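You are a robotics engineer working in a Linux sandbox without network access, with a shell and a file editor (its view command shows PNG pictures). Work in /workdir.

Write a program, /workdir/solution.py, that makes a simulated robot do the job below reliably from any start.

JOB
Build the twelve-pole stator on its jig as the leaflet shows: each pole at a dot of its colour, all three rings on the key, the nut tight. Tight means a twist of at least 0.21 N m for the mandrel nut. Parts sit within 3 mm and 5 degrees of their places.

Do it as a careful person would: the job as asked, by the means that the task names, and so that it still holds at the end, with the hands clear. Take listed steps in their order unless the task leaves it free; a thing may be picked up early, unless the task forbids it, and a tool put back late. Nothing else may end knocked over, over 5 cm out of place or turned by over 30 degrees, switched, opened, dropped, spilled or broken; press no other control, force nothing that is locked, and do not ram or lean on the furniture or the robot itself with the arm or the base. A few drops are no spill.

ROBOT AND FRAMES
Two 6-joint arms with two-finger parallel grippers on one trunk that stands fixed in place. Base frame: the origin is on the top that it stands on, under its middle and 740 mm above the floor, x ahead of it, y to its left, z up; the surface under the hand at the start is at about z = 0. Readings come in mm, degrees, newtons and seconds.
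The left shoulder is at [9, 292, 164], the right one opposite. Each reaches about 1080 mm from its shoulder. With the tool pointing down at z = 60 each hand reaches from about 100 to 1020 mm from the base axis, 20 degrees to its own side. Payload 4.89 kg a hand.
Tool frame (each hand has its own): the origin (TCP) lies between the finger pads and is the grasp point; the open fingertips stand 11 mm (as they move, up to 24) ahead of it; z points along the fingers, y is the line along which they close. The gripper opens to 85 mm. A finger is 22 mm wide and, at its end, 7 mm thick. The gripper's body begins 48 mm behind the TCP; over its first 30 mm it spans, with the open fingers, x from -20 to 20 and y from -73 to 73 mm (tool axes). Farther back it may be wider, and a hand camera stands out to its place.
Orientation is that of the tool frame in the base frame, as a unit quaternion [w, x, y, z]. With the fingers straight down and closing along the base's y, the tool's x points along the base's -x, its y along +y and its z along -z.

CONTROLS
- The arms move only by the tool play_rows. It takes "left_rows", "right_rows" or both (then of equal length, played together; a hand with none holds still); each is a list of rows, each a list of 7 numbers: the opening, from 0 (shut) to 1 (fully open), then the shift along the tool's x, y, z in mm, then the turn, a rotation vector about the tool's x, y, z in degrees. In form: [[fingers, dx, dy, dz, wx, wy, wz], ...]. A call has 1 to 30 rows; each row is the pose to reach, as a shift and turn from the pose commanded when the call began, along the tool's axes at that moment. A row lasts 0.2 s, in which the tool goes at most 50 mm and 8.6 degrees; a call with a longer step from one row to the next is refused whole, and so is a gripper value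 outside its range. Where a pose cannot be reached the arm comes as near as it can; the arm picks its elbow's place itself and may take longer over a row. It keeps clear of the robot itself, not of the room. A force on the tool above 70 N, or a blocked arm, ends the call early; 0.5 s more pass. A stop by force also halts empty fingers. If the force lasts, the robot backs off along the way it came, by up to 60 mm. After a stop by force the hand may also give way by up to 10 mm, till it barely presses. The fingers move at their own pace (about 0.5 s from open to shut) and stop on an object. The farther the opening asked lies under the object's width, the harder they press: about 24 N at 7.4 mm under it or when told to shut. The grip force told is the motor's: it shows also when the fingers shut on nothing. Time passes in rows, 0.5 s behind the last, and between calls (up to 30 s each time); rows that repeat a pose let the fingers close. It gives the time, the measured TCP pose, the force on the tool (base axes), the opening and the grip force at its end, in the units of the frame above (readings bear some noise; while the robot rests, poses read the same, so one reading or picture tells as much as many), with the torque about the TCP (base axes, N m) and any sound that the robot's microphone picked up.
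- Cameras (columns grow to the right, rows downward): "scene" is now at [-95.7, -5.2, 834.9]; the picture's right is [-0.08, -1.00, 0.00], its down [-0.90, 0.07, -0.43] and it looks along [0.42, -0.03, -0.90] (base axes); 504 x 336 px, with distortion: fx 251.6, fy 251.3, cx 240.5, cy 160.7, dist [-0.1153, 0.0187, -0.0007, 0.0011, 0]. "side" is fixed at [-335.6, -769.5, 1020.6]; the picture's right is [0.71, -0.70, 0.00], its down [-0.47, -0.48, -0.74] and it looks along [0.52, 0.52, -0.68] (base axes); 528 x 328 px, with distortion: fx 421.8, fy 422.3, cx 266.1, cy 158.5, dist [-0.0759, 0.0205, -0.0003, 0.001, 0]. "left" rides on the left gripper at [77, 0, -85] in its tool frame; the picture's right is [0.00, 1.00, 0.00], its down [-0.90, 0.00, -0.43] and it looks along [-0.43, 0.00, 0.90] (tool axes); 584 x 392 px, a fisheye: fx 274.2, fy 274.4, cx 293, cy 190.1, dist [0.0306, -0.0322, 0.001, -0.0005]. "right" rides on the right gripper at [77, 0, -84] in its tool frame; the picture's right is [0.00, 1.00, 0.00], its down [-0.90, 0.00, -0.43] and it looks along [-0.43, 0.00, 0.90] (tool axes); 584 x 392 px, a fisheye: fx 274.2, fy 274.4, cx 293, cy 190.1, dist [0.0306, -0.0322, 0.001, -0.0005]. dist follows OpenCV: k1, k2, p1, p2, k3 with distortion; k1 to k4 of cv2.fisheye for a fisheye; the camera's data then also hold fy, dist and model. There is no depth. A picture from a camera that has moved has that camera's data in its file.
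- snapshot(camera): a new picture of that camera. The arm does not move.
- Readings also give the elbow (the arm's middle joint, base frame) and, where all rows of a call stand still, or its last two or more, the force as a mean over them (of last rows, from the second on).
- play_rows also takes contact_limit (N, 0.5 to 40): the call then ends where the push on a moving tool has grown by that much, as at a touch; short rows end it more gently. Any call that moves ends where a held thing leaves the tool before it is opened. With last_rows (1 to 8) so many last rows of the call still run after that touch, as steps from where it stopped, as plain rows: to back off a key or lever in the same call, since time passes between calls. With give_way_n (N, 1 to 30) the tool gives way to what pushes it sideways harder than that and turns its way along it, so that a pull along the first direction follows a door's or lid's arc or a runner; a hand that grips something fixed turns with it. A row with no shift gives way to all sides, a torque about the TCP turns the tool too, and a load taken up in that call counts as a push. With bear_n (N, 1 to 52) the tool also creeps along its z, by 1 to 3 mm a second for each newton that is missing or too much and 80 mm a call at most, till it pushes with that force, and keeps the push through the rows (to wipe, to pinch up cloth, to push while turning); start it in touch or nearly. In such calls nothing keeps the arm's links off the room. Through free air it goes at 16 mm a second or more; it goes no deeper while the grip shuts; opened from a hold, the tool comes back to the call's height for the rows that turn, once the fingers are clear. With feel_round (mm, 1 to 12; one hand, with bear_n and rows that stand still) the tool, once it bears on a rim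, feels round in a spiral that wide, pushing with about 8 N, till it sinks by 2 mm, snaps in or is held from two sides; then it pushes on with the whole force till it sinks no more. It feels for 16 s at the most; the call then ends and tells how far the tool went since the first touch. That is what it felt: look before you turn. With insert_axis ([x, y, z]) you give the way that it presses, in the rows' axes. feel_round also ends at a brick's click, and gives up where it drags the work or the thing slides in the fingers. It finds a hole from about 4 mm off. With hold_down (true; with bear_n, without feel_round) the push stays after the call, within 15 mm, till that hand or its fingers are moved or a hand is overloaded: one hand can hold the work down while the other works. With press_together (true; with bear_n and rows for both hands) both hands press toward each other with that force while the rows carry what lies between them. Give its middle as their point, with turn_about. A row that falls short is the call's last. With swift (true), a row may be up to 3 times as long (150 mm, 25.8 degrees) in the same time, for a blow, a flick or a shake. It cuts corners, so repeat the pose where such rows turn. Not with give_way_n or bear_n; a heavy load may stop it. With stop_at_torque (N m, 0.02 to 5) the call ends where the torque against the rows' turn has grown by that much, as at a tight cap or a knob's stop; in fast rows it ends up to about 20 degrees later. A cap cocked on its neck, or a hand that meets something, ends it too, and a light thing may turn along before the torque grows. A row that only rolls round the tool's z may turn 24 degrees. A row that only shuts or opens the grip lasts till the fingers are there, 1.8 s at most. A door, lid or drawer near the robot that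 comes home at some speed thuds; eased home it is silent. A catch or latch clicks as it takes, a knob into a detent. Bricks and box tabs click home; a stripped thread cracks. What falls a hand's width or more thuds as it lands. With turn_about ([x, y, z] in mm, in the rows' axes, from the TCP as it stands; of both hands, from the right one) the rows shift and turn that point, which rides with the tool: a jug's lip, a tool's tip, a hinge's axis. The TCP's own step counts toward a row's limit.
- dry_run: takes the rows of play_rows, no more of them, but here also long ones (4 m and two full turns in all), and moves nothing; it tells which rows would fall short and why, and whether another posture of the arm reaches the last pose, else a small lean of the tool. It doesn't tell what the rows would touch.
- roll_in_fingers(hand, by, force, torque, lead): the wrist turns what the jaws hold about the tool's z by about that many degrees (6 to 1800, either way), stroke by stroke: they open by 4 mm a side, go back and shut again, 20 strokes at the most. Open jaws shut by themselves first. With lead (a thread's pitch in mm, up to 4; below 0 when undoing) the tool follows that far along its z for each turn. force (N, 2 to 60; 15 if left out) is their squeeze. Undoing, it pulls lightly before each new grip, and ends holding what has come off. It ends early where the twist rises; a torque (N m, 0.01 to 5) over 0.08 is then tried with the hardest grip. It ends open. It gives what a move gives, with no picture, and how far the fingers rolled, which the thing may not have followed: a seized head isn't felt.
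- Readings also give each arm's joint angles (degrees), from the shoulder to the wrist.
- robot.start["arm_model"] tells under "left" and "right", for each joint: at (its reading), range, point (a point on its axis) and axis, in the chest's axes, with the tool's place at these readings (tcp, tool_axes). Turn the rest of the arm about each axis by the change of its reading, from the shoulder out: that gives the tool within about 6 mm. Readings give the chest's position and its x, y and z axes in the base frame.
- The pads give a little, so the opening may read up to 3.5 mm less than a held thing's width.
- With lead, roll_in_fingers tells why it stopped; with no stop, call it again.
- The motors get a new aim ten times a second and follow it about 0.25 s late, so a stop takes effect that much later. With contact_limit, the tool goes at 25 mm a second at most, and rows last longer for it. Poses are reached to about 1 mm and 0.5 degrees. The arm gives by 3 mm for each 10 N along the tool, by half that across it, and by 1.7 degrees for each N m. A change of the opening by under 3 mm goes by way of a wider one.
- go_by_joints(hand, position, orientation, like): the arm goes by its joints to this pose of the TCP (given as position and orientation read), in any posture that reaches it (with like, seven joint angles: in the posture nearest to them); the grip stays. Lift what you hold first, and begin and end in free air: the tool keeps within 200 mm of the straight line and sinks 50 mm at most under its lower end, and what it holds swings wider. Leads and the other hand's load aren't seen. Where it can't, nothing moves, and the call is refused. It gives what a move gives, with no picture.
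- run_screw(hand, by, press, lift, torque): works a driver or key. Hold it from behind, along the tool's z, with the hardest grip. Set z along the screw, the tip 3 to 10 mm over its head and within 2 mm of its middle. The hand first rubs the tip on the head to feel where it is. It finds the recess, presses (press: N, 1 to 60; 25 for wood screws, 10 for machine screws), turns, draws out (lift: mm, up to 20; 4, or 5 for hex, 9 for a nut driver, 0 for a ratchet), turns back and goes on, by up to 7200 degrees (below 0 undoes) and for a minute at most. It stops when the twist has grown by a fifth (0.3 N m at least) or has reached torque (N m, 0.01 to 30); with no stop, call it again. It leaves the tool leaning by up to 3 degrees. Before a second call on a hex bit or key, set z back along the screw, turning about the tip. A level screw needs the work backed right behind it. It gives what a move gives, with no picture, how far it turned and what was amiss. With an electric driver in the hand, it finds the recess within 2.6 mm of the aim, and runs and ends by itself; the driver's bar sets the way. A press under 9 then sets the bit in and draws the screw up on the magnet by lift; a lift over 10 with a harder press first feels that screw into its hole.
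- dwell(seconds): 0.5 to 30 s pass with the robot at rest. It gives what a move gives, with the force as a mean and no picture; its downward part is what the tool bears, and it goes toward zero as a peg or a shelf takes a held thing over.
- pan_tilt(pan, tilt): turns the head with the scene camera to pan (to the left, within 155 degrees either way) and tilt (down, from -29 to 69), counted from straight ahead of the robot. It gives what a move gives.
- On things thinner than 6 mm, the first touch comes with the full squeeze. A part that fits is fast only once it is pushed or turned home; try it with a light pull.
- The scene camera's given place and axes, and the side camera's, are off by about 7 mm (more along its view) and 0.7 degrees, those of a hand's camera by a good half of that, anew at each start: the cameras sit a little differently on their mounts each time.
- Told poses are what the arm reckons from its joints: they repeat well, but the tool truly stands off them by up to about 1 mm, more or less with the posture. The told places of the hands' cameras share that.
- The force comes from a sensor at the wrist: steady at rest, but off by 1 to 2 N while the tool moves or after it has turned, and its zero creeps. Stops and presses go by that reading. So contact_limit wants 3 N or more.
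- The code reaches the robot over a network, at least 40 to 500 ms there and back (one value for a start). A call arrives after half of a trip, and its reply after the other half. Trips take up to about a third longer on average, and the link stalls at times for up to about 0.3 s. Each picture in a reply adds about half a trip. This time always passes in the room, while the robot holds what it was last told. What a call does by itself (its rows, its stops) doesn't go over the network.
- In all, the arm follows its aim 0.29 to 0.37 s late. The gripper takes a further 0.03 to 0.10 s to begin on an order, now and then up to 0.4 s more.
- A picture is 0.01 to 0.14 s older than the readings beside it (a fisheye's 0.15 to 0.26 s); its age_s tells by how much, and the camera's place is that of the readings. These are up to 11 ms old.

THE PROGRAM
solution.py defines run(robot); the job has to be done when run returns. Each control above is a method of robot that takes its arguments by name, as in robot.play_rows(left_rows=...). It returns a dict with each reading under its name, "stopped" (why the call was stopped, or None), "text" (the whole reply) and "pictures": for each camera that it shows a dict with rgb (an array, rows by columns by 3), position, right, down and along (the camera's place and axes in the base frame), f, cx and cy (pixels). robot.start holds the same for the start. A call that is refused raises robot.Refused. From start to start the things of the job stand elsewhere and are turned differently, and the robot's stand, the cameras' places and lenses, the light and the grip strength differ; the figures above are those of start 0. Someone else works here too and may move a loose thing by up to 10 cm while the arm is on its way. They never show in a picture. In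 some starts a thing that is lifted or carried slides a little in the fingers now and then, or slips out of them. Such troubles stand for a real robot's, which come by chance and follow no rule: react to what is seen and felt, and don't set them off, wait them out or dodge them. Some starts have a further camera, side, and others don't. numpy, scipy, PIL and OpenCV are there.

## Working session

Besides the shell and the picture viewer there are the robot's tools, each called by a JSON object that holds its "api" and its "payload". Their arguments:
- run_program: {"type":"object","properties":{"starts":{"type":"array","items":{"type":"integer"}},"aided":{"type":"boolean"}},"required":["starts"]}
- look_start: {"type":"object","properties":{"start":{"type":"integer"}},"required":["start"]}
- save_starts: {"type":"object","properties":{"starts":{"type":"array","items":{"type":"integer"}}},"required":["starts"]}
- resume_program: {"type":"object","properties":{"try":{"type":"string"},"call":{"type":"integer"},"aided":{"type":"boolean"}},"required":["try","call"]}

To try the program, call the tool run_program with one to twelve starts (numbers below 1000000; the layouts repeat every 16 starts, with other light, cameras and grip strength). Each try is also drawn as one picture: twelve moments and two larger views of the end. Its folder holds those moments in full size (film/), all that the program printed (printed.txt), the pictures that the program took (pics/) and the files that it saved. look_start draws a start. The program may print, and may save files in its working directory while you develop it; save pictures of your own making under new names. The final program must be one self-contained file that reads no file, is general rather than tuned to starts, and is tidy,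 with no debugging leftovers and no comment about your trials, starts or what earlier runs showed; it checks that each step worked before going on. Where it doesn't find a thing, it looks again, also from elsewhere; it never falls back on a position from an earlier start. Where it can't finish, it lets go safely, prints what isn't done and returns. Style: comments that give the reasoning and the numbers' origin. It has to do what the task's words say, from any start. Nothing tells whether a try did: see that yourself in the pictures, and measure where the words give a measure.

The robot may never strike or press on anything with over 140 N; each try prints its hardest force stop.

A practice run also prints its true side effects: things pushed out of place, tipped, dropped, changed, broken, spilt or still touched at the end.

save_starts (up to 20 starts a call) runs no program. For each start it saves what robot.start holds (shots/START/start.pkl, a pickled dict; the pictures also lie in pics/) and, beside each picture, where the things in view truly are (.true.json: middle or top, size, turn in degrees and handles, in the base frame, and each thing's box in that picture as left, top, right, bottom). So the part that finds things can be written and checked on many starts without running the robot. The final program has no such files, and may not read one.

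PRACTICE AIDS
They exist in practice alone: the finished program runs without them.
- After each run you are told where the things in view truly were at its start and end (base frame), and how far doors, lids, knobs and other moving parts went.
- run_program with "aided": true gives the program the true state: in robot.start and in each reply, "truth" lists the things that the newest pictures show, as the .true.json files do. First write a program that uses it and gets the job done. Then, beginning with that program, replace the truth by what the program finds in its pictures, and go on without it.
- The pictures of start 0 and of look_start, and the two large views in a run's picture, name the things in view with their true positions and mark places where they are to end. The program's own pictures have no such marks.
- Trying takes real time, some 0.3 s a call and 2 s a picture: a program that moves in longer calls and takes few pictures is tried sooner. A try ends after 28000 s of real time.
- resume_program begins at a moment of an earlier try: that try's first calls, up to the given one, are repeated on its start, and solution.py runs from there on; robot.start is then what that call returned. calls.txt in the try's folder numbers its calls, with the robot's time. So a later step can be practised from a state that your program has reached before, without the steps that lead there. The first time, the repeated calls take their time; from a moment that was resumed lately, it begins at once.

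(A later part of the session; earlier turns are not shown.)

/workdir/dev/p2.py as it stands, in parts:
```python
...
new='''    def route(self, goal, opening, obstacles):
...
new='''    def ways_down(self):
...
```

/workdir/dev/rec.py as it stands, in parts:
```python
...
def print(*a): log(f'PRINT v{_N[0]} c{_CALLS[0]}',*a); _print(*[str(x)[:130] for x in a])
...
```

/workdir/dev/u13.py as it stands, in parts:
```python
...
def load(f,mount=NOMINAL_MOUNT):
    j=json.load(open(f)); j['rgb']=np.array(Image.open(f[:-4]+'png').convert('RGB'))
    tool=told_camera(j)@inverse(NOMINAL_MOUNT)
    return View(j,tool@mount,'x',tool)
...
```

```bash
cd /workdir && cat dev/src/g_cell.py; cat dev/src/f_arm.py
```

```text
# ---------------------------------------------------------------- the two arms together

# An idle arm stands upright, with its hand 690 mm up and so above the other arm. Only
# its shoulder is then in the way, and that is swung to one of these angles.
PARKING_SWINGS = (10.0, 35.0, 60.0, 75.0, -12.0)


def parked(swing):
    return np.array([swing, 0.0, 32.0, 32.0, 90.0, 0.0])


class Cell:
    """Moves one arm at a time, with the other one out of its way."""

    def __init__(self, robot):
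        self.arms = [Arm(robot, "left"), Arm(robot, "right")]
        scene = robot.start["pictures"]["scene"]
        self.fixtures = MAST + [leaflet_block(find_leaflet(View(scene, told_camera(scene))))]
        self.jig = None

    def other(self, arm):
        return self.arms[arm is self.arms[0]]

    def feet(self, radius):
        return [rod(arm.base * [1, 1, 0], arm.base, radius) for arm in self.arms]

    def obstacles(self, arm, swing=None):
        other = self.other(arm)
        return self.fixtures + other.body(other.joints if swing is None else parked(swing))

    def reach(self, arm, poses, opening):
        """How an arm can take some poses in a row: the room that it has there (up to
        20 mm), its first posture and the other arm's swing. None if it can't."""
        postures = []
        for pose in poses:
            postures.append(arm.solve(pose, postures[-1] if postures else None))
            if postures[-1] is None:
                return None
        best = None
        for swing in sorted(PARKING_SWINGS, key=lambda swing: swing != self.other(arm).parked_at):
            obstacles = self.obstacles(arm, swing)
            room = min(20.0, *(arm.room(joints, opening, obstacles) for joints in postures))
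            if room > (best[0] + 0.5 if best else 2.0):
                best = room, postures[0], swing
            if room >= min(20.0, *(arm.room(joints, opening, self.fixtures) for joints in postures)):
                break
        return best

    def route(self, arm, joints):
        """The robot halts an arm that passes within some 25 mm of the other one. So from its elbow
        outward the other arm gets a berth of 40 mm more, if the path's two ends allow that."""
        other, opening, obstacles = self.other(arm), max(arm.opening, arm.asked_opening), self.obstacles(arm)
        berth = [(to_box, half, rounding + 40) for to_box, half, rounding in other.body(other.joints)[4:]]
        for end in (arm.joints, joints):
            room = min(LEAST_ROOM, arm.room(end, opening, obstacles))
            berth = [box for box in berth if arm.room(end, opening, [box]) >= room]
        return arm.route(joints, opening, obstacles + berth) or arm.route(joints, opening, obstacles)

    def travel(self, arm, joints, pose=None, then=()):
        """Plays a free path to a posture; each stretch is first put to the robot as a dry run."""
        postures = self.route(arm, joints)
        if postures is None:
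            raise Unreachable(f"no free way for the {arm.hand} arm")
        path = arm.poses(postures)
        heights = np.array([step[2, 3] for step in path])
        path += [path[-1] if pose is None else pose] * 2  # at rest, so that the next picture is not one from the way
        path = [step for start, end in zip([arm.aim] + path, path) for step in in_steps(start, end)]
        for first in range(0, len(path), 20):
            arm.confirm(path[first:first + 20] + list(then if first + 20 >= len(path) else ()))
            arm.follow(path[first:first + 20])
        arm.way_back = postures[np.flatnonzero(heights > heights.max() - 15)[-1]:][::-1]

    def park(self, arm, swing):
        if arm.parked_at != swing:
            self.travel(arm, parked(swing))
            arm.parked_at = swing

    def go(self, arm, pose, then=()):
        """Brings an arm to a pose, such that the poses which follow can be taken too."""
        way = self.reach(arm, [pose, *then], arm.asked_opening or arm.opening)
        if way is None:
            raise Unreachable(f"the {arm.hand} arm can't reach {np.round(pose[:3, 3])}")
        _, joints, swing = way
        if self.other(arm).parked_at != swing:
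            try:
                self.park(self.other(arm), swing)
            except Unreachable:
                self.park(arm, PARKING_SWINGS[0])
                self.park(self.other(arm), swing)
        if then:
            arm.confirm([min(then, key=lambda pose: pose[2, 3])], by_any_way=True)
        self.travel(arm, joints, pose, then)
        if then or apart(arm.aim, arm.pose)[0] > 3:
            arm.renew_aim()

    def view_from(self, arm, poses):
        """A picture from the first of the poses that the arm gets to with room to spare."""
        for pose in poses:
            if self.jig is not None and clearance(hand_balls(pose, arm.asked_opening), drum(30, 0, 95, self.jig)) < 10:
                continue  # too near the finished stack's top
            way = self.reach(arm, [pose], arm.asked_opening)
            if way and way[0] >= 15:
                try:
                    self.go(arm, pose)
                    return arm.look(self.obstacles(arm))
                except Unreachable:
                    continue
        return None

    def calibrate(self, arm):
        """Finds the jig and this hand's camera mount. Returns the views taken."""
        arm.asked_opening = FULL_OPENING
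        for y in (0, 150, -150, 0):
            overview = self.view_from(arm, [looking_at(np.array([300, y, 0]), 380, 0, 15)])
            jig = overview and find_jig(overview)
            if jig is None:
                continue
            if self.jig is None:
                self.fixtures += walls(jig)
            self.jig = jig
            # Views from all round tell the mount's shift from the jig's; different leans tell its height.
            middle, views = carry(jig, [0, 0, PLATE_TOP]), [overview]
            for yaw, distance, lean, above in ((90, 230, 0, 5), (10, 210, 20, 8), (-50, 280, -18, 0),
                                               (-100, 215, 0, 18), (-180, 235, 0, 0)):
                yaws = (yaw + np.array([0, 15, -15, 35, -35, -60, 100])) * np.sign(arm.base[1])
                view = self.view_from(arm, [looking_at(middle, distance, angle, lean, above) for angle in yaws])
                views += [view] if view else []
            mount, jig, misfit = calibrate(views, jig)
            jig = face_the_key(views, jig) if misfit < 0.5 else None
            if jig is not None:
                arm.mount, arm.jig, self.jig = mount, jig, jig
                return views
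        raise Setback("the jig was not found")


# ---------------------------------------------------------------- keeping clear

class Setback(Exception):
    """A step did not go as planned."""


class Unreachable(Setback):
    """A move was not begun, since the arm can't make it."""


class Impasse(Exception):
    """The job can't go on."""


def block(low, high, pose=np.eye(4), rounding=0.0):
    """An obstacle: a box between two corners in the pose's frame, grown by a rounding."""
    low, high = np.array(low, float), np.array(high, float)
    return inverse(pose @ shift(*(low + high) / 2)), (high - low) / 2, rounding


def rod(start, end, radius):
    along = unit(np.subtract(end, start))
    across = unit(np.cross(along, [0.31, 0.57, 0.76]))
    return block((0, 0, 0), (0, 0, length(np.subtract(end, start))),
                 frame(across, np.cross(along, across), along, start), radius)


def gaps(balls, obstacles):
    """The gap of each obstacle to each ball (a row of x, y, z and radius)."""
    poses, halves, roundings = map(np.array, zip(*obstacles))
    beyond = np.abs(balls[:, :3] @ poses[:, :3, :3].swapaxes(1, 2) + poses[:, None, :3, 3]) - halves[:, None]
    return (np.linalg.norm(np.maximum(beyond, 0), axis=2) + np.minimum(beyond.max(2), 0)
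            - roundings[:, None] - balls[:, 3])


def clearance(balls, obstacles):
    return gaps(balls, obstacles).min()


def drum(radius, low, high, pose):
    """An upright cylinder, as a star of boxes."""
    half = 0.27 * radius
    return [block((-radius, -half, low), (radius, half, high), pose @ turn(z=angle)) for angle in range(0, 180, 30)]


def bench_block(top):
    return block((-2000, -2000, -100), (2000, 2000, top))


# The head's mast with its bracket and foot, as triangulated.
MAST = [rod((0, 0, 105), (-200, 0, 800), 18), block((-110, -25, 85), (74, 25, 108)),
        rod((0, 0, -50), (0, 0, 48), 49), block((-240, -70, 770), (-60, 70, 920))]


def walls(jig):
    """The jig is bolted to the bench, 615 mm from the wall on the left and 500 mm from the one behind."""
    place = shift(*jig[:2, 3])
    return [block((-2000, 612, -100), (2000, 900, 2000), place), block((497, -2000, -100), (800, 2000, 2000), place)]


def leaflet_block(foot):
    half = LEAFLET_WIDTH / 2 + 10
    return block((0, -half, 0), (140, half, LEAFLET_HEIGHT), foot @ turn(y=LEAFLET_LEAN))


# ---------------------------------------------------------------- the arms

DOWN = turn(y=180)      # the fingers point down, the camera is on the robot's side
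FULL_OPENING = 85.0
ROW_SHIFT, ROW_TURN = 45.0, 8.0  # a little under a row's limits
TRAVEL_HEIGHT = 160.0   # of the TCP: a held pole clears the mandrel by 20 mm
CARRY_HEIGHT = 125.0    # a held pole clears the others by 20 mm, and would not fall far
LEAST_ROOM = 12.0       # along a path: twice what the arm's model may be off by
OPEN_BENCH = np.array([300.0, 1.0])  # midway between the robot and the leaflet

# The ways up from the bench, plainest first: to what height, how far toward the open bench, how far
# away from the arm's own foot, and how late it bends. An early bend gets out from under something.
RISES = [(CARRY_HEIGHT, 0, 0, 2), (TRAVEL_HEIGHT, 0, 0, 2), (TRAVEL_HEIGHT, 70, 0, 2), (280, 0, 0, 2), (280, 70, 0, 2),
         (TRAVEL_HEIGHT, 70, 0, 1), (TRAVEL_HEIGHT, 50, 60, 1), (TRAVEL_HEIGHT, 160, 0, 2), (380, 160, 0, 2),
         (TRAVEL_HEIGHT, 70, 0, 0.5), (220, 70, 90, 0.5), (220, 0, 110, 0.5)]


def finger_points(opening):
    """Points all over the fingers and their links, in the tool frame."""
    boxes = gripper_boxes(opening)[:-1]
    shares = np.array(list(itertools.product(np.linspace(0, 1, 4), repeat=3)))
    return (boxes[:, :1] + shares * (boxes[:, 1:] - boxes[:, :1])).reshape(-1, 3)


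def hand_balls(tool, opening):
    """Balls that stand for fingers, palm, wrist and camera, sized from pictures of the hand."""
    rest = np.array([[0, 0, -90, 42], [0, 0, -120, 42], [0, 0, -160, 44], [0, 0, -200, 46], [0, 0, -228, 46],
                     [0, 0, -255, 48], [80, 0, -98, 26], [48, 0, -115, 24]])
    balls = np.vstack([at_height(finger_points(opening), 0), rest])
    return np.column_stack([carry(tool, balls[:, :3]), balls[:, 3]])


def underside(balls):
    return (balls[:, 2] - balls[:, 3]).min()


def in_steps(start, end, pace=ROW_SHIFT):
    """The straight way from one pose to another, at pace mm a row."""
    line = difference(start, end)
    count = int(max(length(line[:3]) / pace, length(line[3:]) / ROW_TURN)) + 1
    return [start @ nudge(line * (i + 1) / count) for i in range(count)]


class Arm:
    """One arm: its geometry, its moves and its camera."""

    def __init__(self, robot, hand):
        self.robot, self.hand = robot, hand
        model = robot.start["arm_model"][hand]
        chest = frame(*robot.start["chest axes"], robot.start["chest position"])
        self.used = np.any(model["axis"], axis=1)  # of the seven joints told, six exist
        self.rest_points = carry(chest, model["point"])[self.used]
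        self.rest_axes = np.array([unit(axis) for axis in np.array(model["axis"])[self.used] @ chest[:3, :3].T])
        self.rest_joints = np.array(model["at"])[self.used]
        self.rest_tool = chest @ frame(*model["tool_axes"], model["tcp"])
        self.limits = np.array(model["range"])[self.used] + [4, -4]
        self.limits[2] = 15, 156  # short of straight, and of the forearm meeting the arm's foot
        self.limits[4] = 20, 160  # short of the wrist's axes lining up
        self.base = self.rest_points[0]
        self.mount, self.jig, self.parked_at = NOMINAL_MOUNT, None, None
        self.read(robot.start)
        self.aim, self.asked_opening, self.way_back = self.pose, FULL_OPENING, [self.joints]

    # Geometry

    def bearing(self, point):
        return np.degrees(np.arctan2(point[1] - self.base[1], point[0] - self.base[0]))

    def chain(self, joints):
        """The tool's pose, and each joint's point and axis."""
        moved, points, axes = np.eye(4), [], []
        for point, axis, angle in zip(self.rest_points, self.rest_axes, joints - self.rest_joints):
            points.append(carry(moved, point))
            axes.append(moved[:3, :3] @ axis)
            swing = turn(*axis * angle)
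            swing[:3, 3] = point - swing[:3, :3] @ point
            moved = moved @ swing
        return moved @ self.rest_tool, np.array(points), np.array(axes)

    def solve(self, pose, near=None, slack=0.0):
        """Joint angles for a pose, with the elbow up or close to given ones; None if out of reach.
        A joint at its limit may fall short by the slack."""
        if near is None:
            wrist = carry(pose, [0, 0, -242]) - self.base
            # The wrist sits 134 mm to the inner side of the arm's plane.
            swing = np.arctan2(wrist[1], wrist[0]) * self.rest_axes[0, 2] - np.arcsin(min(1, 134 / length(wrist[:2])))
            joints = np.array([np.degrees(swing), 10.0, 110.0, 120.0, 90.0, 0.0])
            now = self.chain(joints)[0]
            twist = inverse(now) @ pose
            joints[5] = np.degrees(np.arctan2(twist[1, 0] - twist[0, 1], twist[0, 0] + twist[1, 1]))
            joints[5] *= np.sign(self.rest_axes[5] @ self.rest_tool[:3, 2])
        else:
            joints = np.array(near, float)
        for _ in range(20):
            now, points, axes = self.chain(joints)
            error = np.concatenate([pose[:3, 3] - now[:3, 3], rotation_vector(pose @ inverse(now))])
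            if length(error) < 0.05:
                joints[5] = wrap(joints[5]) if near is None else joints[5]
                allowed = joints.clip(*self.limits.T)
                return allowed if np.abs(allowed - joints).max() <= slack else None
            jacobian = np.vstack([np.radians(np.cross(axes, now[:3, 3] - points)).T, axes.T])
            step = np.linalg.solve(jacobian.T @ jacobian + 1e-3 * np.eye(6), jacobian.T @ error)
            joints += step * min(1.0, 30 / np.abs(step).max())
        return None

    def links(self, joints):
        """The tool's pose and the links as (start, end, radius), from the foot outward. Radii are from pictures."""
        tool, (base, shoulder, elbow, wrist1, wrist2, wrist3), _ = self.chain(joints)
        inward = unit(shoulder - base)
        return tool, [(base * [1, 1, 0], base * [1, 1, 0.1], 76), (base * [1, 1, 0], base * [1, 1, 1.1], 62),
                      (base, shoulder + 20 * inward, 64), (shoulder, elbow + 131 * inward, 56),
                      (elbow, elbow + 150 * inward, 63), (elbow, wrist1, 46),
                      (wrist1 - 15 * inward, wrist2, 46), (wrist2 + 15 * unit(wrist2 - wrist3), wrist3, 46)]

    def body(self, joints):
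        """The whole arm as obstacles for the other one."""
        tool, links = self.links(joints)
        return [rod(*link) for link in links] + [block((-45, -75, -300), (105, 75, 25), tool)]

    def room(self, joints, opening, obstacles):
        """The least gap of the arm to the obstacles, to itself and, but for the hand, to the work."""
        tool, links = self.links(joints)
        hand = hand_balls(tool, opening)
        if self.asked_opening == 0:  # a ball round whatever is held
            hand = np.vstack([hand, [*carry(tool, [0, 0, 24]), 34]])
        rest = np.vstack([at_height(np.linspace(start, end, 2 + int(length(end - start) / 50)), radius)
                          for start, end, radius in links[2:-1]])  # the hand's balls include the last link
        work = [bench_block(47)]  # up to the top of a pole on a tray
        work += [] if self.jig is None else [rod(self.jig[:3, 3], carry(self.jig, [0, 0, 45]), 55)]
        return min(clearance(np.vstack([hand, rest]), obstacles), clearance(rest, work),
                   clearance(hand, [rod(*link) for link in links[:6]]))

    def swing_through(self, postures):
        """Joint angles, a row apart, along straight lines in joint space."""
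        path = [postures[0]]
        for start, end in zip(postures, postures[1:]):
            if np.abs(start - end).max() > 0.05:
                probes = self.poses(np.linspace(start, end, 7))
                rows = 6 * np.max([np.divide(apart(a, b), (ROW_SHIFT, ROW_TURN)) for a, b in zip(probes, probes[1:])])
                path += list(np.linspace(start, end, int(rows) + 2)[1:])
        return path

    def poses(self, postures):
        return [self.chain(joints)[0] for joints in postures]

    def may_stay_low(self, crossing):
        """Whether a held part passes over the loose ones, and beside the mandrel unless it is bound for it."""
        poses = np.array(self.poses(np.vstack([np.linspace(a, b, 6)
                                               for a, b in zip(crossing, crossing[1:] or crossing)])))
        off_axis = np.linalg.norm((poses @ shift(z=24) - self.jig)[:, :2, 3], axis=1)
        return poses[:, 2, 3].min() > CARRY_HEIGHT - 5 and off_axis.min() > min(50, off_axis[0], off_axis[-1]) - 1

    def route(self, goal, opening, obstacles):
        """The joint angles along a free path to a posture, or None. It rises, crosses and
        comes down, by a wider way where the short one is blocked."""
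        ends = self.joints, goal
        needed = min(LEAST_ROOM, *(self.room(joints, opening, obstacles) - 1 for joints in ends))
        lowest = min(TRAVEL_HEIGHT, *(pose[2, 3] for pose in self.poses(ends))) - 8

        def free_path(*postures, needed=needed):
            path = [] if any(joints is None for joints in postures) else self.swing_through(postures)
            free = (self.chain(joints)[0][2, 3] > lowest and self.room(joints, opening, obstacles) > needed
                    for joints in path)
            return path if all(free) else []

        def way_up(joints, height, inward, outward, lateness):
            pose = self.chain(joints)[0]
            aside = inward * unit(OPEN_BENCH - pose[:2, 3]) + outward * unit(pose[:2, 3] - self.base[:2])
            up = max(0.0, height - pose[2, 3])
            return free_path(joints, *(self.solve(shift(*aside * share ** lateness, up * share) @ pose, joints, 20)
                                       for share in (0.15, 0.35, 0.6, 1.0)))

        @functools.lru_cache(None)
        def rise(end, number):
            path = []
            if number < len(RISES):
                path = way_up(ends[end], *RISES[number])
            elif apart(self.pose, self.chain(self.way_back[0])[0])[0] < 60:  # out of a tight place, as it came in
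                path = free_path(self.joints, *self.way_back, needed=min(needed, 0.0))
            return path if end or len(path) < 2 or self.can_follow(self.poses(path[1:])) else []

        own_side = self.solve(shift(330, 0.3 * self.base[1], 280) @ DOWN)
        own_side[5] = (self.joints[5] + goal[5]) / 2
        lowest_rise = int(self.asked_opening > 0)  # an empty hand has no need to stay low
        ways = itertools.product(range(lowest_rise, len(RISES) + 1), range(lowest_rise, len(RISES)), (0, 2))
        for first, last, detour in sorted(ways, key=lambda way: (sum(way), way[2])):
            if rise(1, last) and rise(0, first):
                crossing = free_path(rise(0, first)[-1], *[own_side] * bool(detour), rise(1, last)[-1])
                if crossing and (first and last or self.may_stay_low(crossing)):
                    return rise(0, first)[1:] + crossing[1:-1] + rise(1, last)[::-1]
        return None

    # Moves

    def read(self, reply):
        w, x, y, z = reply[self.hand + "_orientation"]
        self.pose = shift(*reply[self.hand + "_position"])
        self.pose[:3, :3] = Rotation.from_quat([x, y, z, w]).as_matrix()
        self.joints = np.array(reply[self.hand + "_joint angles"])[self.used]
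        self.opening = float(np.clip(reply[self.hand + "_width"], 0, FULL_OPENING))
        self.force = np.array(reply.get(self.hand + "_mean force", reply[self.hand + "_wrist_force"]))
        self.reply = reply

    def rows(self, poses):
        return {self.hand + "_rows": [[self.asked_opening / FULL_OPENING, *difference(self.aim, pose).tolist()]
                                      for pose in poses]}

    def follow(self, poses, **options):
        """Plays a row for each pose. Returns True if a touch that was asked for ended it.

        Rows count from the pose last commanded, which the robot doesn't tell, so it is kept here.
        """
        for first in range(0, len(poses), 20):  # 20 rows turn by less than half a turn
            part = poses[first:first + 20]
            self.read(self.robot.play_rows(**self.rows(part), **options))
            self.parked_at = None
            stopped = self.reply["stopped"]
            if stopped and "as was asked" in stopped:
                # The command now lies on the line that was played, as far along as the tool got.
                line = difference(self.aim, part[-1])
                share = difference(self.aim, self.pose)[:3] @ line[:3] / max(line[:3] @ line[:3], 1e-6)
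                self.aim = self.aim @ nudge(line * np.clip(share, 0, 1))
                return True
            if stopped or "out of reach" in self.reply["text"] or apart(self.pose, part[-1])[0] > 15:
                self.aim = self.pose
                raise Setback((stopped or f"the {self.hand} arm fell short").split(";")[0])
            self.aim = part[-1]
        return False

    def can_follow(self, poses, by_any_way=False):
        """Asks the robot, which keeps a wider berth of itself than the model here does."""
        answer = self.robot.dry_run(**self.rows(poses))["text"]
        if "fall short" in answer: log('  unreachable', by_any_way, len(poses), poses[-1][:3,3], answer[answer.find('('):][:110])
        return "fall short" not in answer or by_any_way and "another posture" in answer

    def confirm(self, poses, by_any_way=False):
        if not self.can_follow(poses, by_any_way):
            raise Unreachable(f"the {self.hand} arm would meet the robot")

    def renew_aim(self):
        """The commanded pose drifts from the one kept here, by a little at each stop. A move by joints sets it anew."""
        x, y, z, w = Rotation.from_matrix(self.aim[:3, :3]).as_quat().tolist()
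        try:
            self.read(self.robot.go_by_joints(hand=self.hand, position=self.aim[:3, 3].tolist(),
                                              orientation=[w, x, y, z], like=self.reply[self.hand + "_joint angles"]))
        except self.robot.Refused as refusal:
            raise Unreachable(str(refusal)) from None

    def move(self, pose, pace=ROW_SHIFT, rest=0, **options):
        """Goes straight to a pose, and stays for some rows."""
        return self.follow(in_steps(self.aim, pose, pace) + [pose] * rest, **options)

    def set_opening(self, opening, rest=3):
        self.asked_opening = float(np.clip(opening, 0, FULL_OPENING))
        self.follow([self.aim] * rest)

    def roll(self, by, lead, torque):
        """Turns a nut between the fingers, and leaves them open. Returns whether the torque was reached."""
        self.read(self.robot.roll_in_fingers(hand=self.hand, by=by, lead=lead, torque=torque))
        self.aim, self.asked_opening = self.pose, self.opening
        log('  roll', self.pose[:3,3], self.reply['text'][self.reply['text'].find('fingers rolled'):].replace(chr(10),'|'))
        return "rose to the torque asked for" in self.reply["text"]

    def look(self, obstacles=()):
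        picture = self.robot.snapshot(camera=self.hand)["pictures"][self.hand]
        # The picture tells the tool's turn with one digit more than the readings do.
        tool = told_camera(picture) @ inverse(NOMINAL_MOUNT)
        tool[:3, 3] = self.pose[:3, 3]
        fingers = [block(*box, tool) for box in gripper_boxes(self.opening)[:-1]]
        return View(picture, tool @ self.mount, self.hand, tool, [*fingers, *obstacles])


def looking_at(point, distance, yaw, lean, above_middle=0.0):
    """The tool pose whose camera has the point at that distance, so many degrees above the
    picture's middle. The camera looks straight down at a lean of 25.5 degrees."""
    pose = turn(z=yaw) @ DOWN @ turn(y=lean)
    return shift(*point - carry(pose @ NOMINAL_MOUNT @ turn(x=above_middle), [0, 0, distance])) @ pose
```

```bash
cd /workdir && cat runs/038_start137/printed.txt; awk '{print $4,$5,$6,$7,$8,$9}' runs/038_start137/calls.txt | sort | uniq -c; grep -n -v "dry_run$\|play_rows$\|snapshot$\|go_by_joints$" runs/038_start137/calls.txt | head -40; ls runs/038_start137/pics | wc -l; ls runs/038_start137/pics | head -8; cat runs/038_start137/pics/$(ls runs/038_start137/pics | grep json | sed -n 10p)
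```

```text
hub: stopped in row 1 (left hand): the held thing left the tool
red: it has slid in the fingers
checking the poles: stopped in row 4 (left hand): the force on the tool passed its limit at 70 N (the readings are from after the stop)
yellow: it has slid in the fingers
yellow: it has slid in the fingers
flange: it is not where it was
flange: it is not where it was
flange: stopped in row 3 (right hand): the held thing left the tool
The stator is built and its nut is tight.
    606 dry_run     
     71 go_by_joints     
    592 play_rows     
      4 roll_in_fingers     
    181 snapshot     
1432:1432 2286.4 s roll_in_fingers
1433:1433 2350.6 s roll_in_fingers
1434:1434 2388.4 s roll_in_fingers
1435:1435 2400.8 s roll_in_fingers
370
000_left.json
000_left.png
000_right.json
000_right.png
000_scene.json
000_scene.png
000_side.json
000_side.png
{"position": [370.9, -33.9, 220.4], "right": [0.0029, -1.0, 0.0028], "down": [-0.9016, -0.0013, 0.4326], "along": [-0.4326, -0.0038, -0.9016], "f": 274.2, "cx": 293.0, "cy": 190.1, "fy": 274.4, "dist": [0.0306, -0.0322, 0.001, -0.0005], "model": "fisheye", "age_s": 0.173}
```

```bash
cd /workdir && python3 - <<'E'
import json,glob,re
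d='runs/038_start137'
calls=[l.split() for l in open(d+'/calls.txt')]
snaps=[c for c in calls if c[3]=='snapshot']
fs=sorted(f for f in glob.glob(d+'/pics/*.json') if '000_' not in f)
print(len(fs),len(snaps))
prev=0
for f,c in zip(fs,snaps):
    j=json.load(open(f)); n=int(c[0])
    seq=''.join(x[3][0] for x in calls[prev:n-1])
    print(f.split('/')[-1][:-5],c[0],c[1],[round(x) for x in j['position']],seq)
    prev=n
E
```

```text
181 181
006_left 5 9.1 [229, 0, 373] dpdp
010_left 8 14.4 [269, -116, 224] dp
017_left 14 21.5 [278, -33, 219] ddpdp
022_left 18 27.4 [145, 114, 212] ddp
027_left 22 32.7 [274, -7, 222] ddp
032_left 26 38.5 [371, -34, 220] ddp
039_left 32 46.9 [415, 74, 328] ddpdp
043_left 35 50.5 [399, 325, 328] dp
046_left 38 53.7 [235, 216, 328] dp
052_left 43 60.2 [88, -99, 328] dpdp
056_left 46 63.4 [134, -316, 328] dp
068_right 56 77.3 [230, -1, 373] ddddpdpdp
072_right 59 82.5 [271, 49, 225] dp
079_right 65 89.7 [280, -33, 219] ddpdp
084_right 69 95.3 [148, -179, 213] ddp
089_right 73 100.6 [276, -58, 223] ddp
096_right 79 107.8 [372, -32, 221] ddpdp
1002_right 85 116.2 [333, 124, 174] ddpdp
1008_right 88 119.8 [257, 156, 174] dp
1017_right 91 122.9 [382, 148, 188] dp
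1028_right 96 129.4 [360, -12, 209] dpdp
103_right 99 132.7 [416, -75, 329] dp
1044_right 111 180.9 [275, -31, 218] ddddpdpdpdp
1048_right 117 188.2 [275, -31, 217] ddpdp
1052_right 125 200.9 [275, -30, 218] dddpdpg
1060_right 139 217.8 [276, -30, 218] pppppdddppddp
106_right 142 221.6 [400, -326, 329] dp
1071_left 145 233.9 [131, -218, 148] dp
1077_left 151 241.5 [66, -192, 149] ddpdp
1090_left 159 257.7 [11, -220, 180] dddpdpg
1109_left 170 273.8 [91, -47, 168] pppppdddpg
110_right 187 306.0 [236, -216, 328] ppppppdddpgppddp
1115_left 191 312.6 [174, -33, 168] ddp
1122_left 197 319.9 [197, -29, 183] ddpdp
1135_left 207 338.8 [189, -49, 208] dpdddpdpg
1151_left 218 354.0 [273, -30, 216] pppppdddpg
1155_left 232 380.7 [273, -30, 217] ppddpgppppddp
1159_left 238 388.0 [273, -31, 216] ddpdp
1163_left 246 404.9 [218, -297, 172] dddpdpg
1169_left 257 419.9 [297, -274, 172] pppppdddpg
116_right 273 447.3 [88, 99, 328] pppppdddpgppddp
1176_left 277 451.4 [210, -275, 186] ddp
1189_left 281 455.4 [292, -116, 208] ddp
119_right 285 463.0 [134, 315, 328] ddp
1205_left 291 470.3 [273, -31, 216] ddpdp
1209_left 299 488.0 [273, -32, 217] dddpdpg
1213_left 310 504.4 [274, -32, 216] pppppdddpg
1230_right 326 532.2 [193, 173, 157] pppppdddpgppddp
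1236_right 330 536.1 [112, 186, 157] ddp
1240_right 334 540.1 [168, 202, 328] ddp
1244_right 340 549.9 [145, 205, 329] ddpdp
1247_right 346 557.2 [150, 162, 156] ddpdp
1253_right 352 568.5 [217, 211, 156] dddpg
1257_right 364 584.5 [169, 202, 329] pppppddddpg
1260_right 380 612.7 [145, 205, 329] pppppdddpgppddp
1263_right 384 616.7 [84, 232, 201] ddp
1269_right 388 620.7 [222, 265, 201] ddp
1277_right 413 648.5 [188, 148, 159] ddddddddddddddddpdpddpdp
1287_right 419 656.0 [169, 201, 330] dpddp
1290_right 430 671.1 [146, 205, 330] ddddddddpg
1293_right 449 703.2 [82, 229, 202] ppppppdddpgppppddp
1300_right 455 710.8 [220, 262, 202] ddpdp
1308_right 461 723.0 [168, 140, 160] dddpg
1319_right 474 743.8 [352, -31, 215] pppppdddpdpg
1336_right 490 771.7 [275, -31, 217] pppppdddpgppddp
133_left 494 775.7 [333, 9, 158] ddp
1340_right 498 779.7 [275, -31, 217] ddp
1346_right 508 797.7 [444, -168, 151] ddpdpdpdp
1352_right 514 805.0 [392, -104, 152] ddpdp
1359_right 520 817.5 [382, -74, 149] dddpg
1372_right 532 833.6 [342, 8, 204] pppppddddpg
1389_right 548 860.4 [275, -31, 217] pppppdddpgppddp
1393_right 552 864.5 [275, -31, 217] ddp
1401_right 556 868.4 [275, -31, 217] ddp
1407_right 560 875.6 [455, -304, 153] ddp
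140_left 566 883.0 [398, 61, 158] ddpdp
1413_right 572 894.6 [423, -228, 153] dddpg
1421_right 583 910.4 [550, -226, 149] pppppdddpg
1437_right 599 937.1 [352, -31, 203] pppppdddpgppddp
1454_right 603 941.1 [275, -31, 217] ddp
1458_right 607 945.1 [275, -31, 218] ddp
1466_right 613 952.4 [275, -31, 217] ddpdp
1472_right 619 960.8 [393, -418, 157] ddpdp
1478_right 625 968.4 [381, -336, 158] ddpdp
1484_right 633 985.6 [352, -370, 163] dddpdpg
1497_right 646 1004.1 [351, -31, 218] pppppdddpdpg
149_left 662 1031.0 [321, -30, 150] pppppdddpgppddp
1517_right 666 1035.0 [275, -31, 217] ddp
164_left 670 1039.1 [371, 8, 328] ddp
168_left 676 1046.4 [391, 23, 328] ddpdp
172_left 690 1067.3 [334, 8, 159] dddpgpppppddp
178_left 696 1074.6 [399, 59, 160] ddpdp
187_left 710 1097.8 [322, -32, 151] dddpgpppdpddp
199_left 716 1105.2 [206, 8, 204] ddpdp
218_left 722 1120.6 [273, -30, 217] dddpg
223_left 734 1137.3 [129, -135, 169] pppppddddpg
229_left 748 1164.6 [211, -119, 169] ppddpgppppddp
240_left 754 1172.5 [89, -222, 167] ddpdp
252_left 762 1187.5 [209, -90, 207] dddpdpg
267_left 773 1202.9 [91, -46, 166] pppppdddpg
274_left 787 1230.0 [174, -32, 167] ppddpgppppddp
282_left 793 1237.9 [63, -100, 183] ddpdp
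294_left 801 1252.6 [209, -89, 208] dddpdpg
311_left 812 1268.1 [273, -31, 216] pppppdddpg
315_left 828 1294.8 [273, -31, 216] pppppdddpgppddp
320_left 832 1298.8 [273, -31, 216] ddp
324_left 836 1302.8 [235, -228, 172] ddp
330_left 842 1310.1 [314, -201, 172] ddpdp
339_left 858 1332.4 [218, -287, 188] dddpdpgpppppddp
350_left 862 1338.9 [333, -96, 207] ddp
367_left 868 1346.3 [274, -31, 216] ddpdp
372_left 874 1358.7 [274, -32, 217] dddpg
376_left 886 1374.6 [274, -32, 217] pppppddddpg
382_left 902 1401.5 [291, 111, 174] pppppdddpgppddp
388_left 906 1405.5 [351, 168, 173] ddp
395_left 910 1409.6 [330, 185, 186] ddp
407_left 916 1417.0 [215, 35, 207] ddpdp
424_left 930 1437.5 [274, -30, 216] dddpgpppppddp
428_left 942 1456.5 [274, -30, 216] ddpdpddpdpg
432_left 948 1463.8 [274, -30, 216] ddpdp
458_right 956 1480.5 [183, 244, 150] dddpdpg
464_right 967 1495.2 [116, 223, 150] pppppdddpg
476_right 983 1522.0 [114, 221, 159] pppppdddpgppddp
496_right 987 1526.0 [289, 269, 170] ddp
502_right 991 1530.0 [210, 290, 170] ddp
508_right 999 1543.7 [184, 328, 185] ddpdpdp
522_right 1009 1562.6 [340, 27, 208] ddpdpdpdp
538_right 1015 1569.8 [275, -31, 218] dpddp
542_right 1028 1584.2 [275, -31, 218] ddddddddddpg
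546_right 1047 1618.4 [275, -31, 218] ppppppdddpgppppddp
557_left 1053 1625.8 [356, 122, 172] ddpdp
563_left 1059 1637.9 [410, 187, 173] dddpg
569_left 1072 1656.5 [396, 201, 187] pppppdddpdpg
582_left 1088 1683.2 [191, -4, 208] pppppdddpgppddp
598_left 1092 1687.2 [273, -30, 217] ddp
602_left 1096 1691.2 [273, -30, 216] ddp
607_left 1100 1698.6 [273, -30, 216] ddp
611_left 1106 1705.9 [342, 176, 173] ddpdp
617_left 1112 1720.0 [388, 244, 173] dddpg
623_left 1125 1738.1 [380, 262, 187] pppppdddpdpg
634_left 1141 1764.7 [300, 52, 208] pppppdddpgppddp
651_left 1145 1768.8 [274, -30, 217] ddp
655_left 1149 1772.8 [274, -30, 216] ddp
659_left 1166 1796.8 [274, -30, 216] ddpddddddddddpdp
665_left 1172 1804.1 [273, -30, 217] ddpdp
671_left 1176 1809.5 [319, 309, 168] ddp
678_left 1179 1813.2 [339, 389, 168] dp
686_left 1182 1822.7 [440, 306, 183] dp
699_left 1188 1830.0 [246, -113, 207] ddpdp
716_left 1192 1835.0 [273, -31, 216] ddp
720_left 1195 1838.8 [273, -31, 216] dp
724_left 1198 1848.0 [273, -31, 216] dp
730_left 1204 1858.8 [273, -30, 216] ddpdp
744_left 1212 1871.8 [273, -31, 217] dddpdpg
751_left 1222 1886.8 [274, -30, 216] ppppppddp
765_left 1225 1890.5 [77, -218, 170] dp
771_left 1228 1908.6 [161, -209, 170] dp
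777_left 1234 1919.3 [108, -180, 183] ddpdp
790_left 1242 1935.9 [247, 52, 208] dddpdpg
804_left 1253 1951.9 [143, 141, 166] pppppdddpg
810_left 1270 1981.7 [219, 176, 166] ppppppdddpgppddp
818_left 1274 1985.7 [143, 176, 183] ddp
830_left 1280 1996.0 [248, 52, 207] ddpdp
844_left 1286 2003.3 [144, 140, 167] ddpdp
850_left 1292 2012.6 [220, 175, 167] dddpg
858_left 1305 2034.4 [144, 176, 183] pppppdddpdpg
870_left 1322 2063.4 [248, 52, 207] ppppppdddpgppddp
886_left 1326 2067.6 [273, -30, 216] ddp
890_left 1334 2081.3 [273, -30, 217] ddpdpdp
894_left 1340 2094.0 [274, -30, 217] ddpdp
900_left 1346 2101.4 [273, -32, 216] ddpdp
917_left 1354 2114.9 [273, -30, 216] dddpdpg
921_left 1369 2140.3 [250, -180, 173] pppppdddpdpdpg
927_left 1386 2167.6 [328, -149, 173] ppppppdddpgppddp
933_left 1390 2171.7 [306, -126, 187] ddp
945_left 1398 2185.1 [255, 54, 207] ddpdpdp
962_left 1404 2195.1 [274, -30, 217] ddpdp
966_left 1410 2202.4 [274, -30, 216] ddpdp
970_left 1416 2209.5 [274, -29, 216] dddpg
976_left 1429 2228.9 [273, -30, 216] pppppdddpdpg
990_left 1447 2417.1 [273, -31, 216] pprrrrpdddpgppddp
```

```bash
cd /workdir && python3 - <<'E'
import json,glob,re
d='runs/038_start137'
calls=[l.split() for l in open(d+'/calls.txt')]
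snaps=[c for c in calls if c[3]=='snapshot']
fs=sorted((f for f in glob.glob(d+'/pics/*.json') if '/000_' not in f),key=lambda f:int(f.split('/')[-1].split('_')[0]))
prev=0
for f,c in zip(fs,snaps):
    j=json.load(open(f)); n=int(c[0])
    seq=''.join(x[3][0] for x in calls[prev:n-1])
    if 100<n<620: print(f.split('/')[-1][:-5],c[0],c[1],[round(x) for x in j['position']],seq)
    prev=n
E
```

```text
133_left 111 180.9 [333, 9, 158] ddddpdpdpdp
140_left 117 188.2 [398, 61, 158] ddpdp
149_left 125 200.9 [321, -30, 150] dddpdpg
164_left 139 217.8 [371, 8, 328] pppppdddppddp
168_left 142 221.6 [391, 23, 328] dp
172_left 145 233.9 [334, 8, 159] dp
178_left 151 241.5 [399, 59, 160] ddpdp
187_left 159 257.7 [322, -32, 151] dddpdpg
199_left 170 273.8 [206, 8, 204] pppppdddpg
218_left 187 306.0 [273, -30, 217] ppppppdddpgppddp
223_left 191 312.6 [129, -135, 169] ddp
229_left 197 319.9 [211, -119, 169] ddpdp
240_left 207 338.8 [89, -222, 167] dpdddpdpg
252_left 218 354.0 [209, -90, 207] pppppdddpg
267_left 232 380.7 [91, -46, 166] ppddpgppppddp
274_left 238 388.0 [174, -32, 167] ddpdp
282_left 246 404.9 [63, -100, 183] dddpdpg
294_left 257 419.9 [209, -89, 208] pppppdddpg
311_left 273 447.3 [273, -31, 216] pppppdddpgppddp
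315_left 277 451.4 [273, -31, 216] ddp
320_left 281 455.4 [273, -31, 216] ddp
324_left 285 463.0 [235, -228, 172] ddp
330_left 291 470.3 [314, -201, 172] ddpdp
339_left 299 488.0 [218, -287, 188] dddpdpg
350_left 310 504.4 [333, -96, 207] pppppdddpg
367_left 326 532.2 [274, -31, 216] pppppdddpgppddp
372_left 330 536.1 [274, -32, 217] ddp
376_left 334 540.1 [274, -32, 217] ddp
382_left 340 549.9 [291, 111, 174] ddpdp
388_left 346 557.2 [351, 168, 173] ddpdp
395_left 352 568.5 [330, 185, 186] dddpg
407_left 364 584.5 [215, 35, 207] pppppddddpg
424_left 380 612.7 [274, -30, 216] pppppdddpgppddp
428_left 384 616.7 [274, -30, 216] ddp
432_left 388 620.7 [274, -30, 216] ddp
458_right 413 648.5 [183, 244, 150] ddddddddddddddddpdpddpdp
464_right 419 656.0 [116, 223, 150] dpddp
476_right 430 671.1 [114, 221, 159] ddddddddpg
496_right 449 703.2 [289, 269, 170] ppppppdddpgppppddp
502_right 455 710.8 [210, 290, 170] ddpdp
508_right 461 723.0 [184, 328, 185] dddpg
522_right 474 743.8 [340, 27, 208] pppppdddpdpg
538_right 490 771.7 [275, -31, 218] pppppdddpgppddp
542_right 494 775.7 [275, -31, 218] ddp
546_right 498 779.7 [275, -31, 218] ddp
557_left 508 797.7 [356, 122, 172] ddpdpdpdp
563_left 514 805.0 [410, 187, 173] ddpdp
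569_left 520 817.5 [396, 201, 187] dddpg
582_left 532 833.6 [191, -4, 208] pppppddddpg
598_left 548 860.4 [273, -30, 217] pppppdddpgppddp
602_left 552 864.5 [273, -30, 216] ddp
607_left 556 868.4 [273, -30, 216] ddp
611_left 560 875.6 [342, 176, 173] ddp
617_left 566 883.0 [388, 244, 173] ddpdp
623_left 572 894.6 [380, 262, 187] dddpg
634_left 583 910.4 [300, 52, 208] pppppdddpg
651_left 599 937.1 [274, -30, 217] pppppdddpgppddp
655_left 603 941.1 [274, -30, 216] ddp
659_left 607 945.1 [274, -30, 216] ddp
665_left 613 952.4 [273, -30, 217] ddpdp
671_left 619 960.8 [319, 309, 168] ddpdp
```

```bash
cd /workdir && python3 - <<'E'
import json,glob,re
d='runs/038_start137'
calls=[l.split() for l in open(d+'/calls.txt')]
snaps=[c for c in calls if c[3]=='snapshot']
fs=sorted((f for f in glob.glob(d+'/pics/*.json') if '/000_' not in f),key=lambda f:int(f.split('/')[-1].split('_')[0]))
prev=0
for f,c in zip(fs,snaps):
    j=json.load(open(f)); n=int(c[0])
    seq=''.join(x[3][0] for x in calls[prev:n-1])
    if 600<n<1240: print(f.split('/')[-1][:-5],c[0],c[1],[round(x) for x in j['position']],seq)
    prev=n
E
```

```text
655_left 603 941.1 [274, -30, 216] ddp
659_left 607 945.1 [274, -30, 216] ddp
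665_left 613 952.4 [273, -30, 217] ddpdp
671_left 619 960.8 [319, 309, 168] ddpdp
678_left 625 968.4 [339, 389, 168] ddpdp
686_left 633 985.6 [440, 306, 183] dddpdpg
699_left 646 1004.1 [246, -113, 207] pppppdddpdpg
716_left 662 1031.0 [273, -31, 216] pppppdddpgppddp
720_left 666 1035.0 [273, -31, 216] ddp
724_left 670 1039.1 [273, -31, 216] ddp
730_left 676 1046.4 [273, -30, 216] ddpdp
744_left 690 1067.3 [273, -31, 217] dddpgpppppddp
751_left 696 1074.6 [274, -30, 216] ddpdp
765_left 710 1097.8 [77, -218, 170] dddpgpppdpddp
771_left 716 1105.2 [161, -209, 170] ddpdp
777_left 722 1120.6 [108, -180, 183] dddpg
790_left 734 1137.3 [247, 52, 208] pppppddddpg
804_left 748 1164.6 [143, 141, 166] ppddpgppppddp
810_left 754 1172.5 [219, 176, 166] ddpdp
818_left 762 1187.5 [143, 176, 183] dddpdpg
830_left 773 1202.9 [248, 52, 207] pppppdddpg
844_left 787 1230.0 [144, 140, 167] ppddpgppppddp
850_left 793 1237.9 [220, 175, 167] ddpdp
858_left 801 1252.6 [144, 176, 183] dddpdpg
870_left 812 1268.1 [248, 52, 207] pppppdddpg
886_left 828 1294.8 [273, -30, 216] pppppdddpgppddp
890_left 832 1298.8 [273, -30, 217] ddp
894_left 836 1302.8 [274, -30, 217] ddp
900_left 842 1310.1 [273, -32, 216] ddpdp
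917_left 858 1332.4 [273, -30, 216] dddpdpgpppppddp
921_left 862 1338.9 [250, -180, 173] ddp
927_left 868 1346.3 [328, -149, 173] ddpdp
933_left 874 1358.7 [306, -126, 187] dddpg
945_left 886 1374.6 [255, 54, 207] pppppddddpg
962_left 902 1401.5 [274, -30, 217] pppppdddpgppddp
966_left 906 1405.5 [274, -30, 216] ddp
970_left 910 1409.6 [274, -29, 216] ddp
976_left 916 1417.0 [273, -30, 216] ddpdp
990_left 930 1437.5 [273, -31, 216] dddpgpppppddp
1002_right 942 1456.5 [333, 124, 174] ddpdpddpdpg
1008_right 948 1463.8 [257, 156, 174] ddpdp
1017_right 956 1480.5 [382, 148, 188] dddpdpg
1028_right 967 1495.2 [360, -12, 209] pppppdddpg
1044_right 983 1522.0 [275, -31, 218] pppppdddpgppddp
1048_right 987 1526.0 [275, -31, 217] ddp
1052_right 991 1530.0 [275, -30, 218] ddp
1060_right 999 1543.7 [276, -30, 218] ddpdpdp
1071_left 1009 1562.6 [131, -218, 148] ddpdpdpdp
1077_left 1015 1569.8 [66, -192, 149] dpddp
1090_left 1028 1584.2 [11, -220, 180] ddddddddddpg
1109_left 1047 1618.4 [91, -47, 168] ppppppdddpgppppddp
1115_left 1053 1625.8 [174, -33, 168] ddpdp
1122_left 1059 1637.9 [197, -29, 183] dddpg
1135_left 1072 1656.5 [189, -49, 208] pppppdddpdpg
1151_left 1088 1683.2 [273, -30, 216] pppppdddpgppddp
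1155_left 1092 1687.2 [273, -30, 217] ddp
1159_left 1096 1691.2 [273, -31, 216] ddp
1163_left 1100 1698.6 [218, -297, 172] ddp
1169_left 1106 1705.9 [297, -274, 172] ddpdp
1176_left 1112 1720.0 [210, -275, 186] dddpg
1189_left 1125 1738.1 [292, -116, 208] pppppdddpdpg
1205_left 1141 1764.7 [273, -31, 216] pppppdddpgppddp
1209_left 1145 1768.8 [273, -32, 217] ddp
1213_left 1149 1772.8 [274, -32, 216] ddp
1230_right 1166 1796.8 [193, 173, 157] ddpddddddddddpdp
1236_right 1172 1804.1 [112, 186, 157] ddpdp
1240_right 1176 1809.5 [168, 202, 328] ddp
1244_right 1179 1813.2 [145, 205, 329] dp
1247_right 1182 1822.7 [150, 162, 156] dp
1253_right 1188 1830.0 [217, 211, 156] ddpdp
1257_right 1192 1835.0 [169, 202, 329] ddp
1260_right 1195 1838.8 [145, 205, 329] dp
1263_right 1198 1848.0 [84, 232, 201] dp
1269_right 1204 1858.8 [222, 265, 201] ddpdp
1277_right 1212 1871.8 [188, 148, 159] dddpdpg
1287_right 1222 1886.8 [169, 201, 330] ppppppddp
1290_right 1225 1890.5 [146, 205, 330] dp
1293_right 1228 1908.6 [82, 229, 202] dp
1300_right 1234 1919.3 [220, 262, 202] ddpdp
```

```bash
cd /workdir && python3 - <<'E'
from PIL import Image
d='runs/038_start137/pics/'
ims=[Image.open(d+n+'.png').crop((183,30,403,250)).resize((520,520),Image.LANCZOS) for n in ['716_left','724_left','730_left','744_left','751_left','886_left']]
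W=Image.new('RGB',(1560,1040))
for i,m in enumerate(ims): W.paste(m,(i%3*520,i//3*520))
W.save('/tmp/v137.png')
E
sed -n 676,712p runs/038_start137/calls.txt; cat dev/mk.sh; ls dev
```

```text
676 1046.4 s snapshot
677 1047.2 s dry_run
678 1047.6 s dry_run
679 1047.9 s dry_run
680 1052.7 s play_rows
681 1053.8 s go_by_joints
682 1056.8 s play_rows
683 1058.5 s play_rows
684 1060.1 s play_rows
685 1061.8 s play_rows
686 1063.3 s play_rows
687 1063.6 s dry_run
688 1063.8 s dry_run
689 1067.1 s play_rows
690 1067.3 s snapshot
691 1067.9 s dry_run
692 1068.2 s dry_run
693 1073.1 s play_rows
694 1073.3 s dry_run
695 1074.3 s play_rows
696 1074.6 s snapshot
697 1075.3 s dry_run
698 1075.6 s dry_run
699 1075.9 s dry_run
700 1080.2 s play_rows
701 1081.2 s go_by_joints
702 1084.3 s play_rows
703 1085.9 s play_rows
704 1087.5 s play_rows
705 1089.9 s dry_run
706 1092.6 s play_rows
707 1092.9 s dry_run
708 1093.2 s dry_run
709 1097.6 s play_rows
710 1097.8 s snapshot
711 1098.3 s dry_run
712 1098.6 s dry_run
#!/bin/sh
cd /workdir/dev; cat src/*.py > sol.py; cat sol.py rec.py > ../solution.py; echo "log=print" >> sol.py
base0.py
cal0.py
cal1.py
cal_003_start0_left.pkl
cal_003_start0_right.pkl
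cal_003_start5_left.pkl
cal_003_start5_right.pkl
d1.py
d2.py
d3.py
d4.py
d5.py
d6.py
d7.py
d8.py
d9.py
dbg.py
drag.py
e1.py
e2.py
e3.py
e4.py
e5.py
e6.py
ed.py
fin.sh
final_032.py
final_033.py
flip.py
geo.py
h1.py
h2.py
h3.py
k1.py
k2.py
lg.sh
lp.py
lying.pkl
m2.py
m3.py
meas.py
mk.sh
mont.py
n1.py
n2.py
near.py
nut0.py
opt_pole.py
p1.py
p2.py
p3.py
p4.py
p5.py
probe.py
q1.py
q2.py
q3.py
q4.py
q5.py
q6.py
q7.py
rec.py
s1.py
s2.py
s3.py
s4.py
s5.py
s6.py
s7.py
sd1.py
sd2.py
sh.py
sh2.py
shapes_par.py
sol.py
src
src_018
src_023
src_027
src_029
src_030
src_031
src_032
src_037
t1.py
t2.py
t3.py
tg.py
tg2.py
tl.py
torture.py
torture2.py
u1.py
u10.py
u11.py
u12.py
u13.py
u2.py
u3.py
u4.py
u5.py
u6.py
u7.py
u8.py
u9.py
v4.py
x0.py
x_nut.py
z.py
```

View /tmp/v137.png

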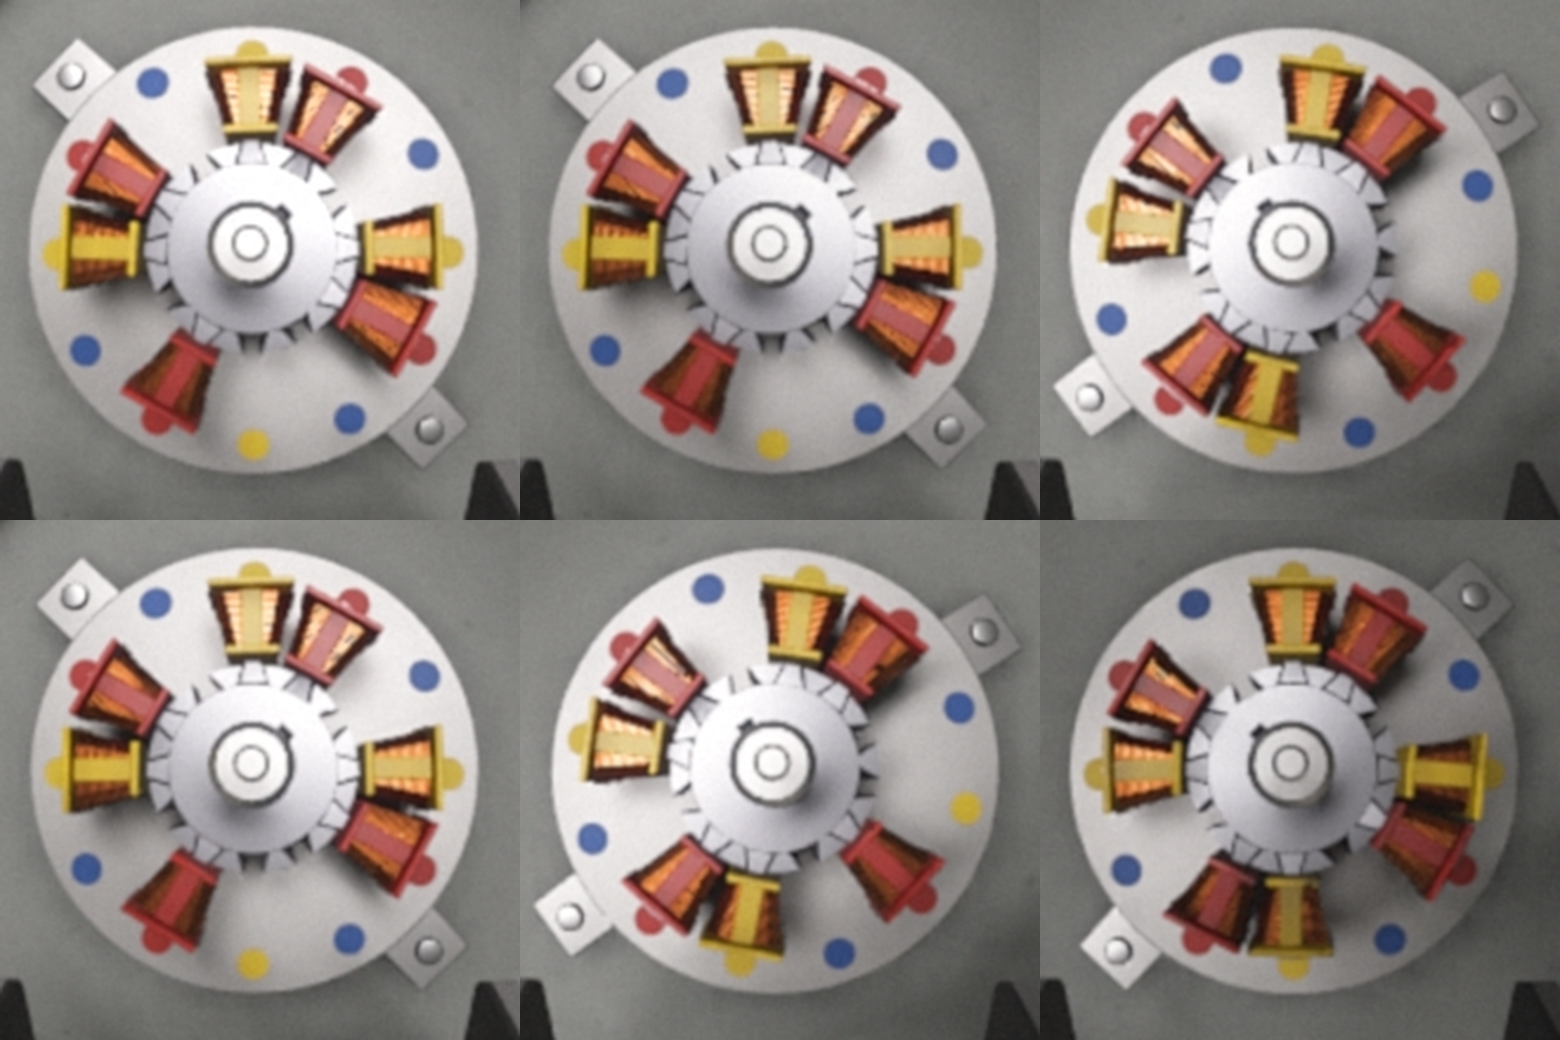

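```bash
cd /workdir && cp solution.py dev/final_038.py && cat > solution.py <<'E'
def run(robot):
    print(robot.start["text"])
    r = robot.dwell(seconds=0.5)
    print(r["text"])
    robot.snapshot(camera="left")
E
```

```text
(no output)
```

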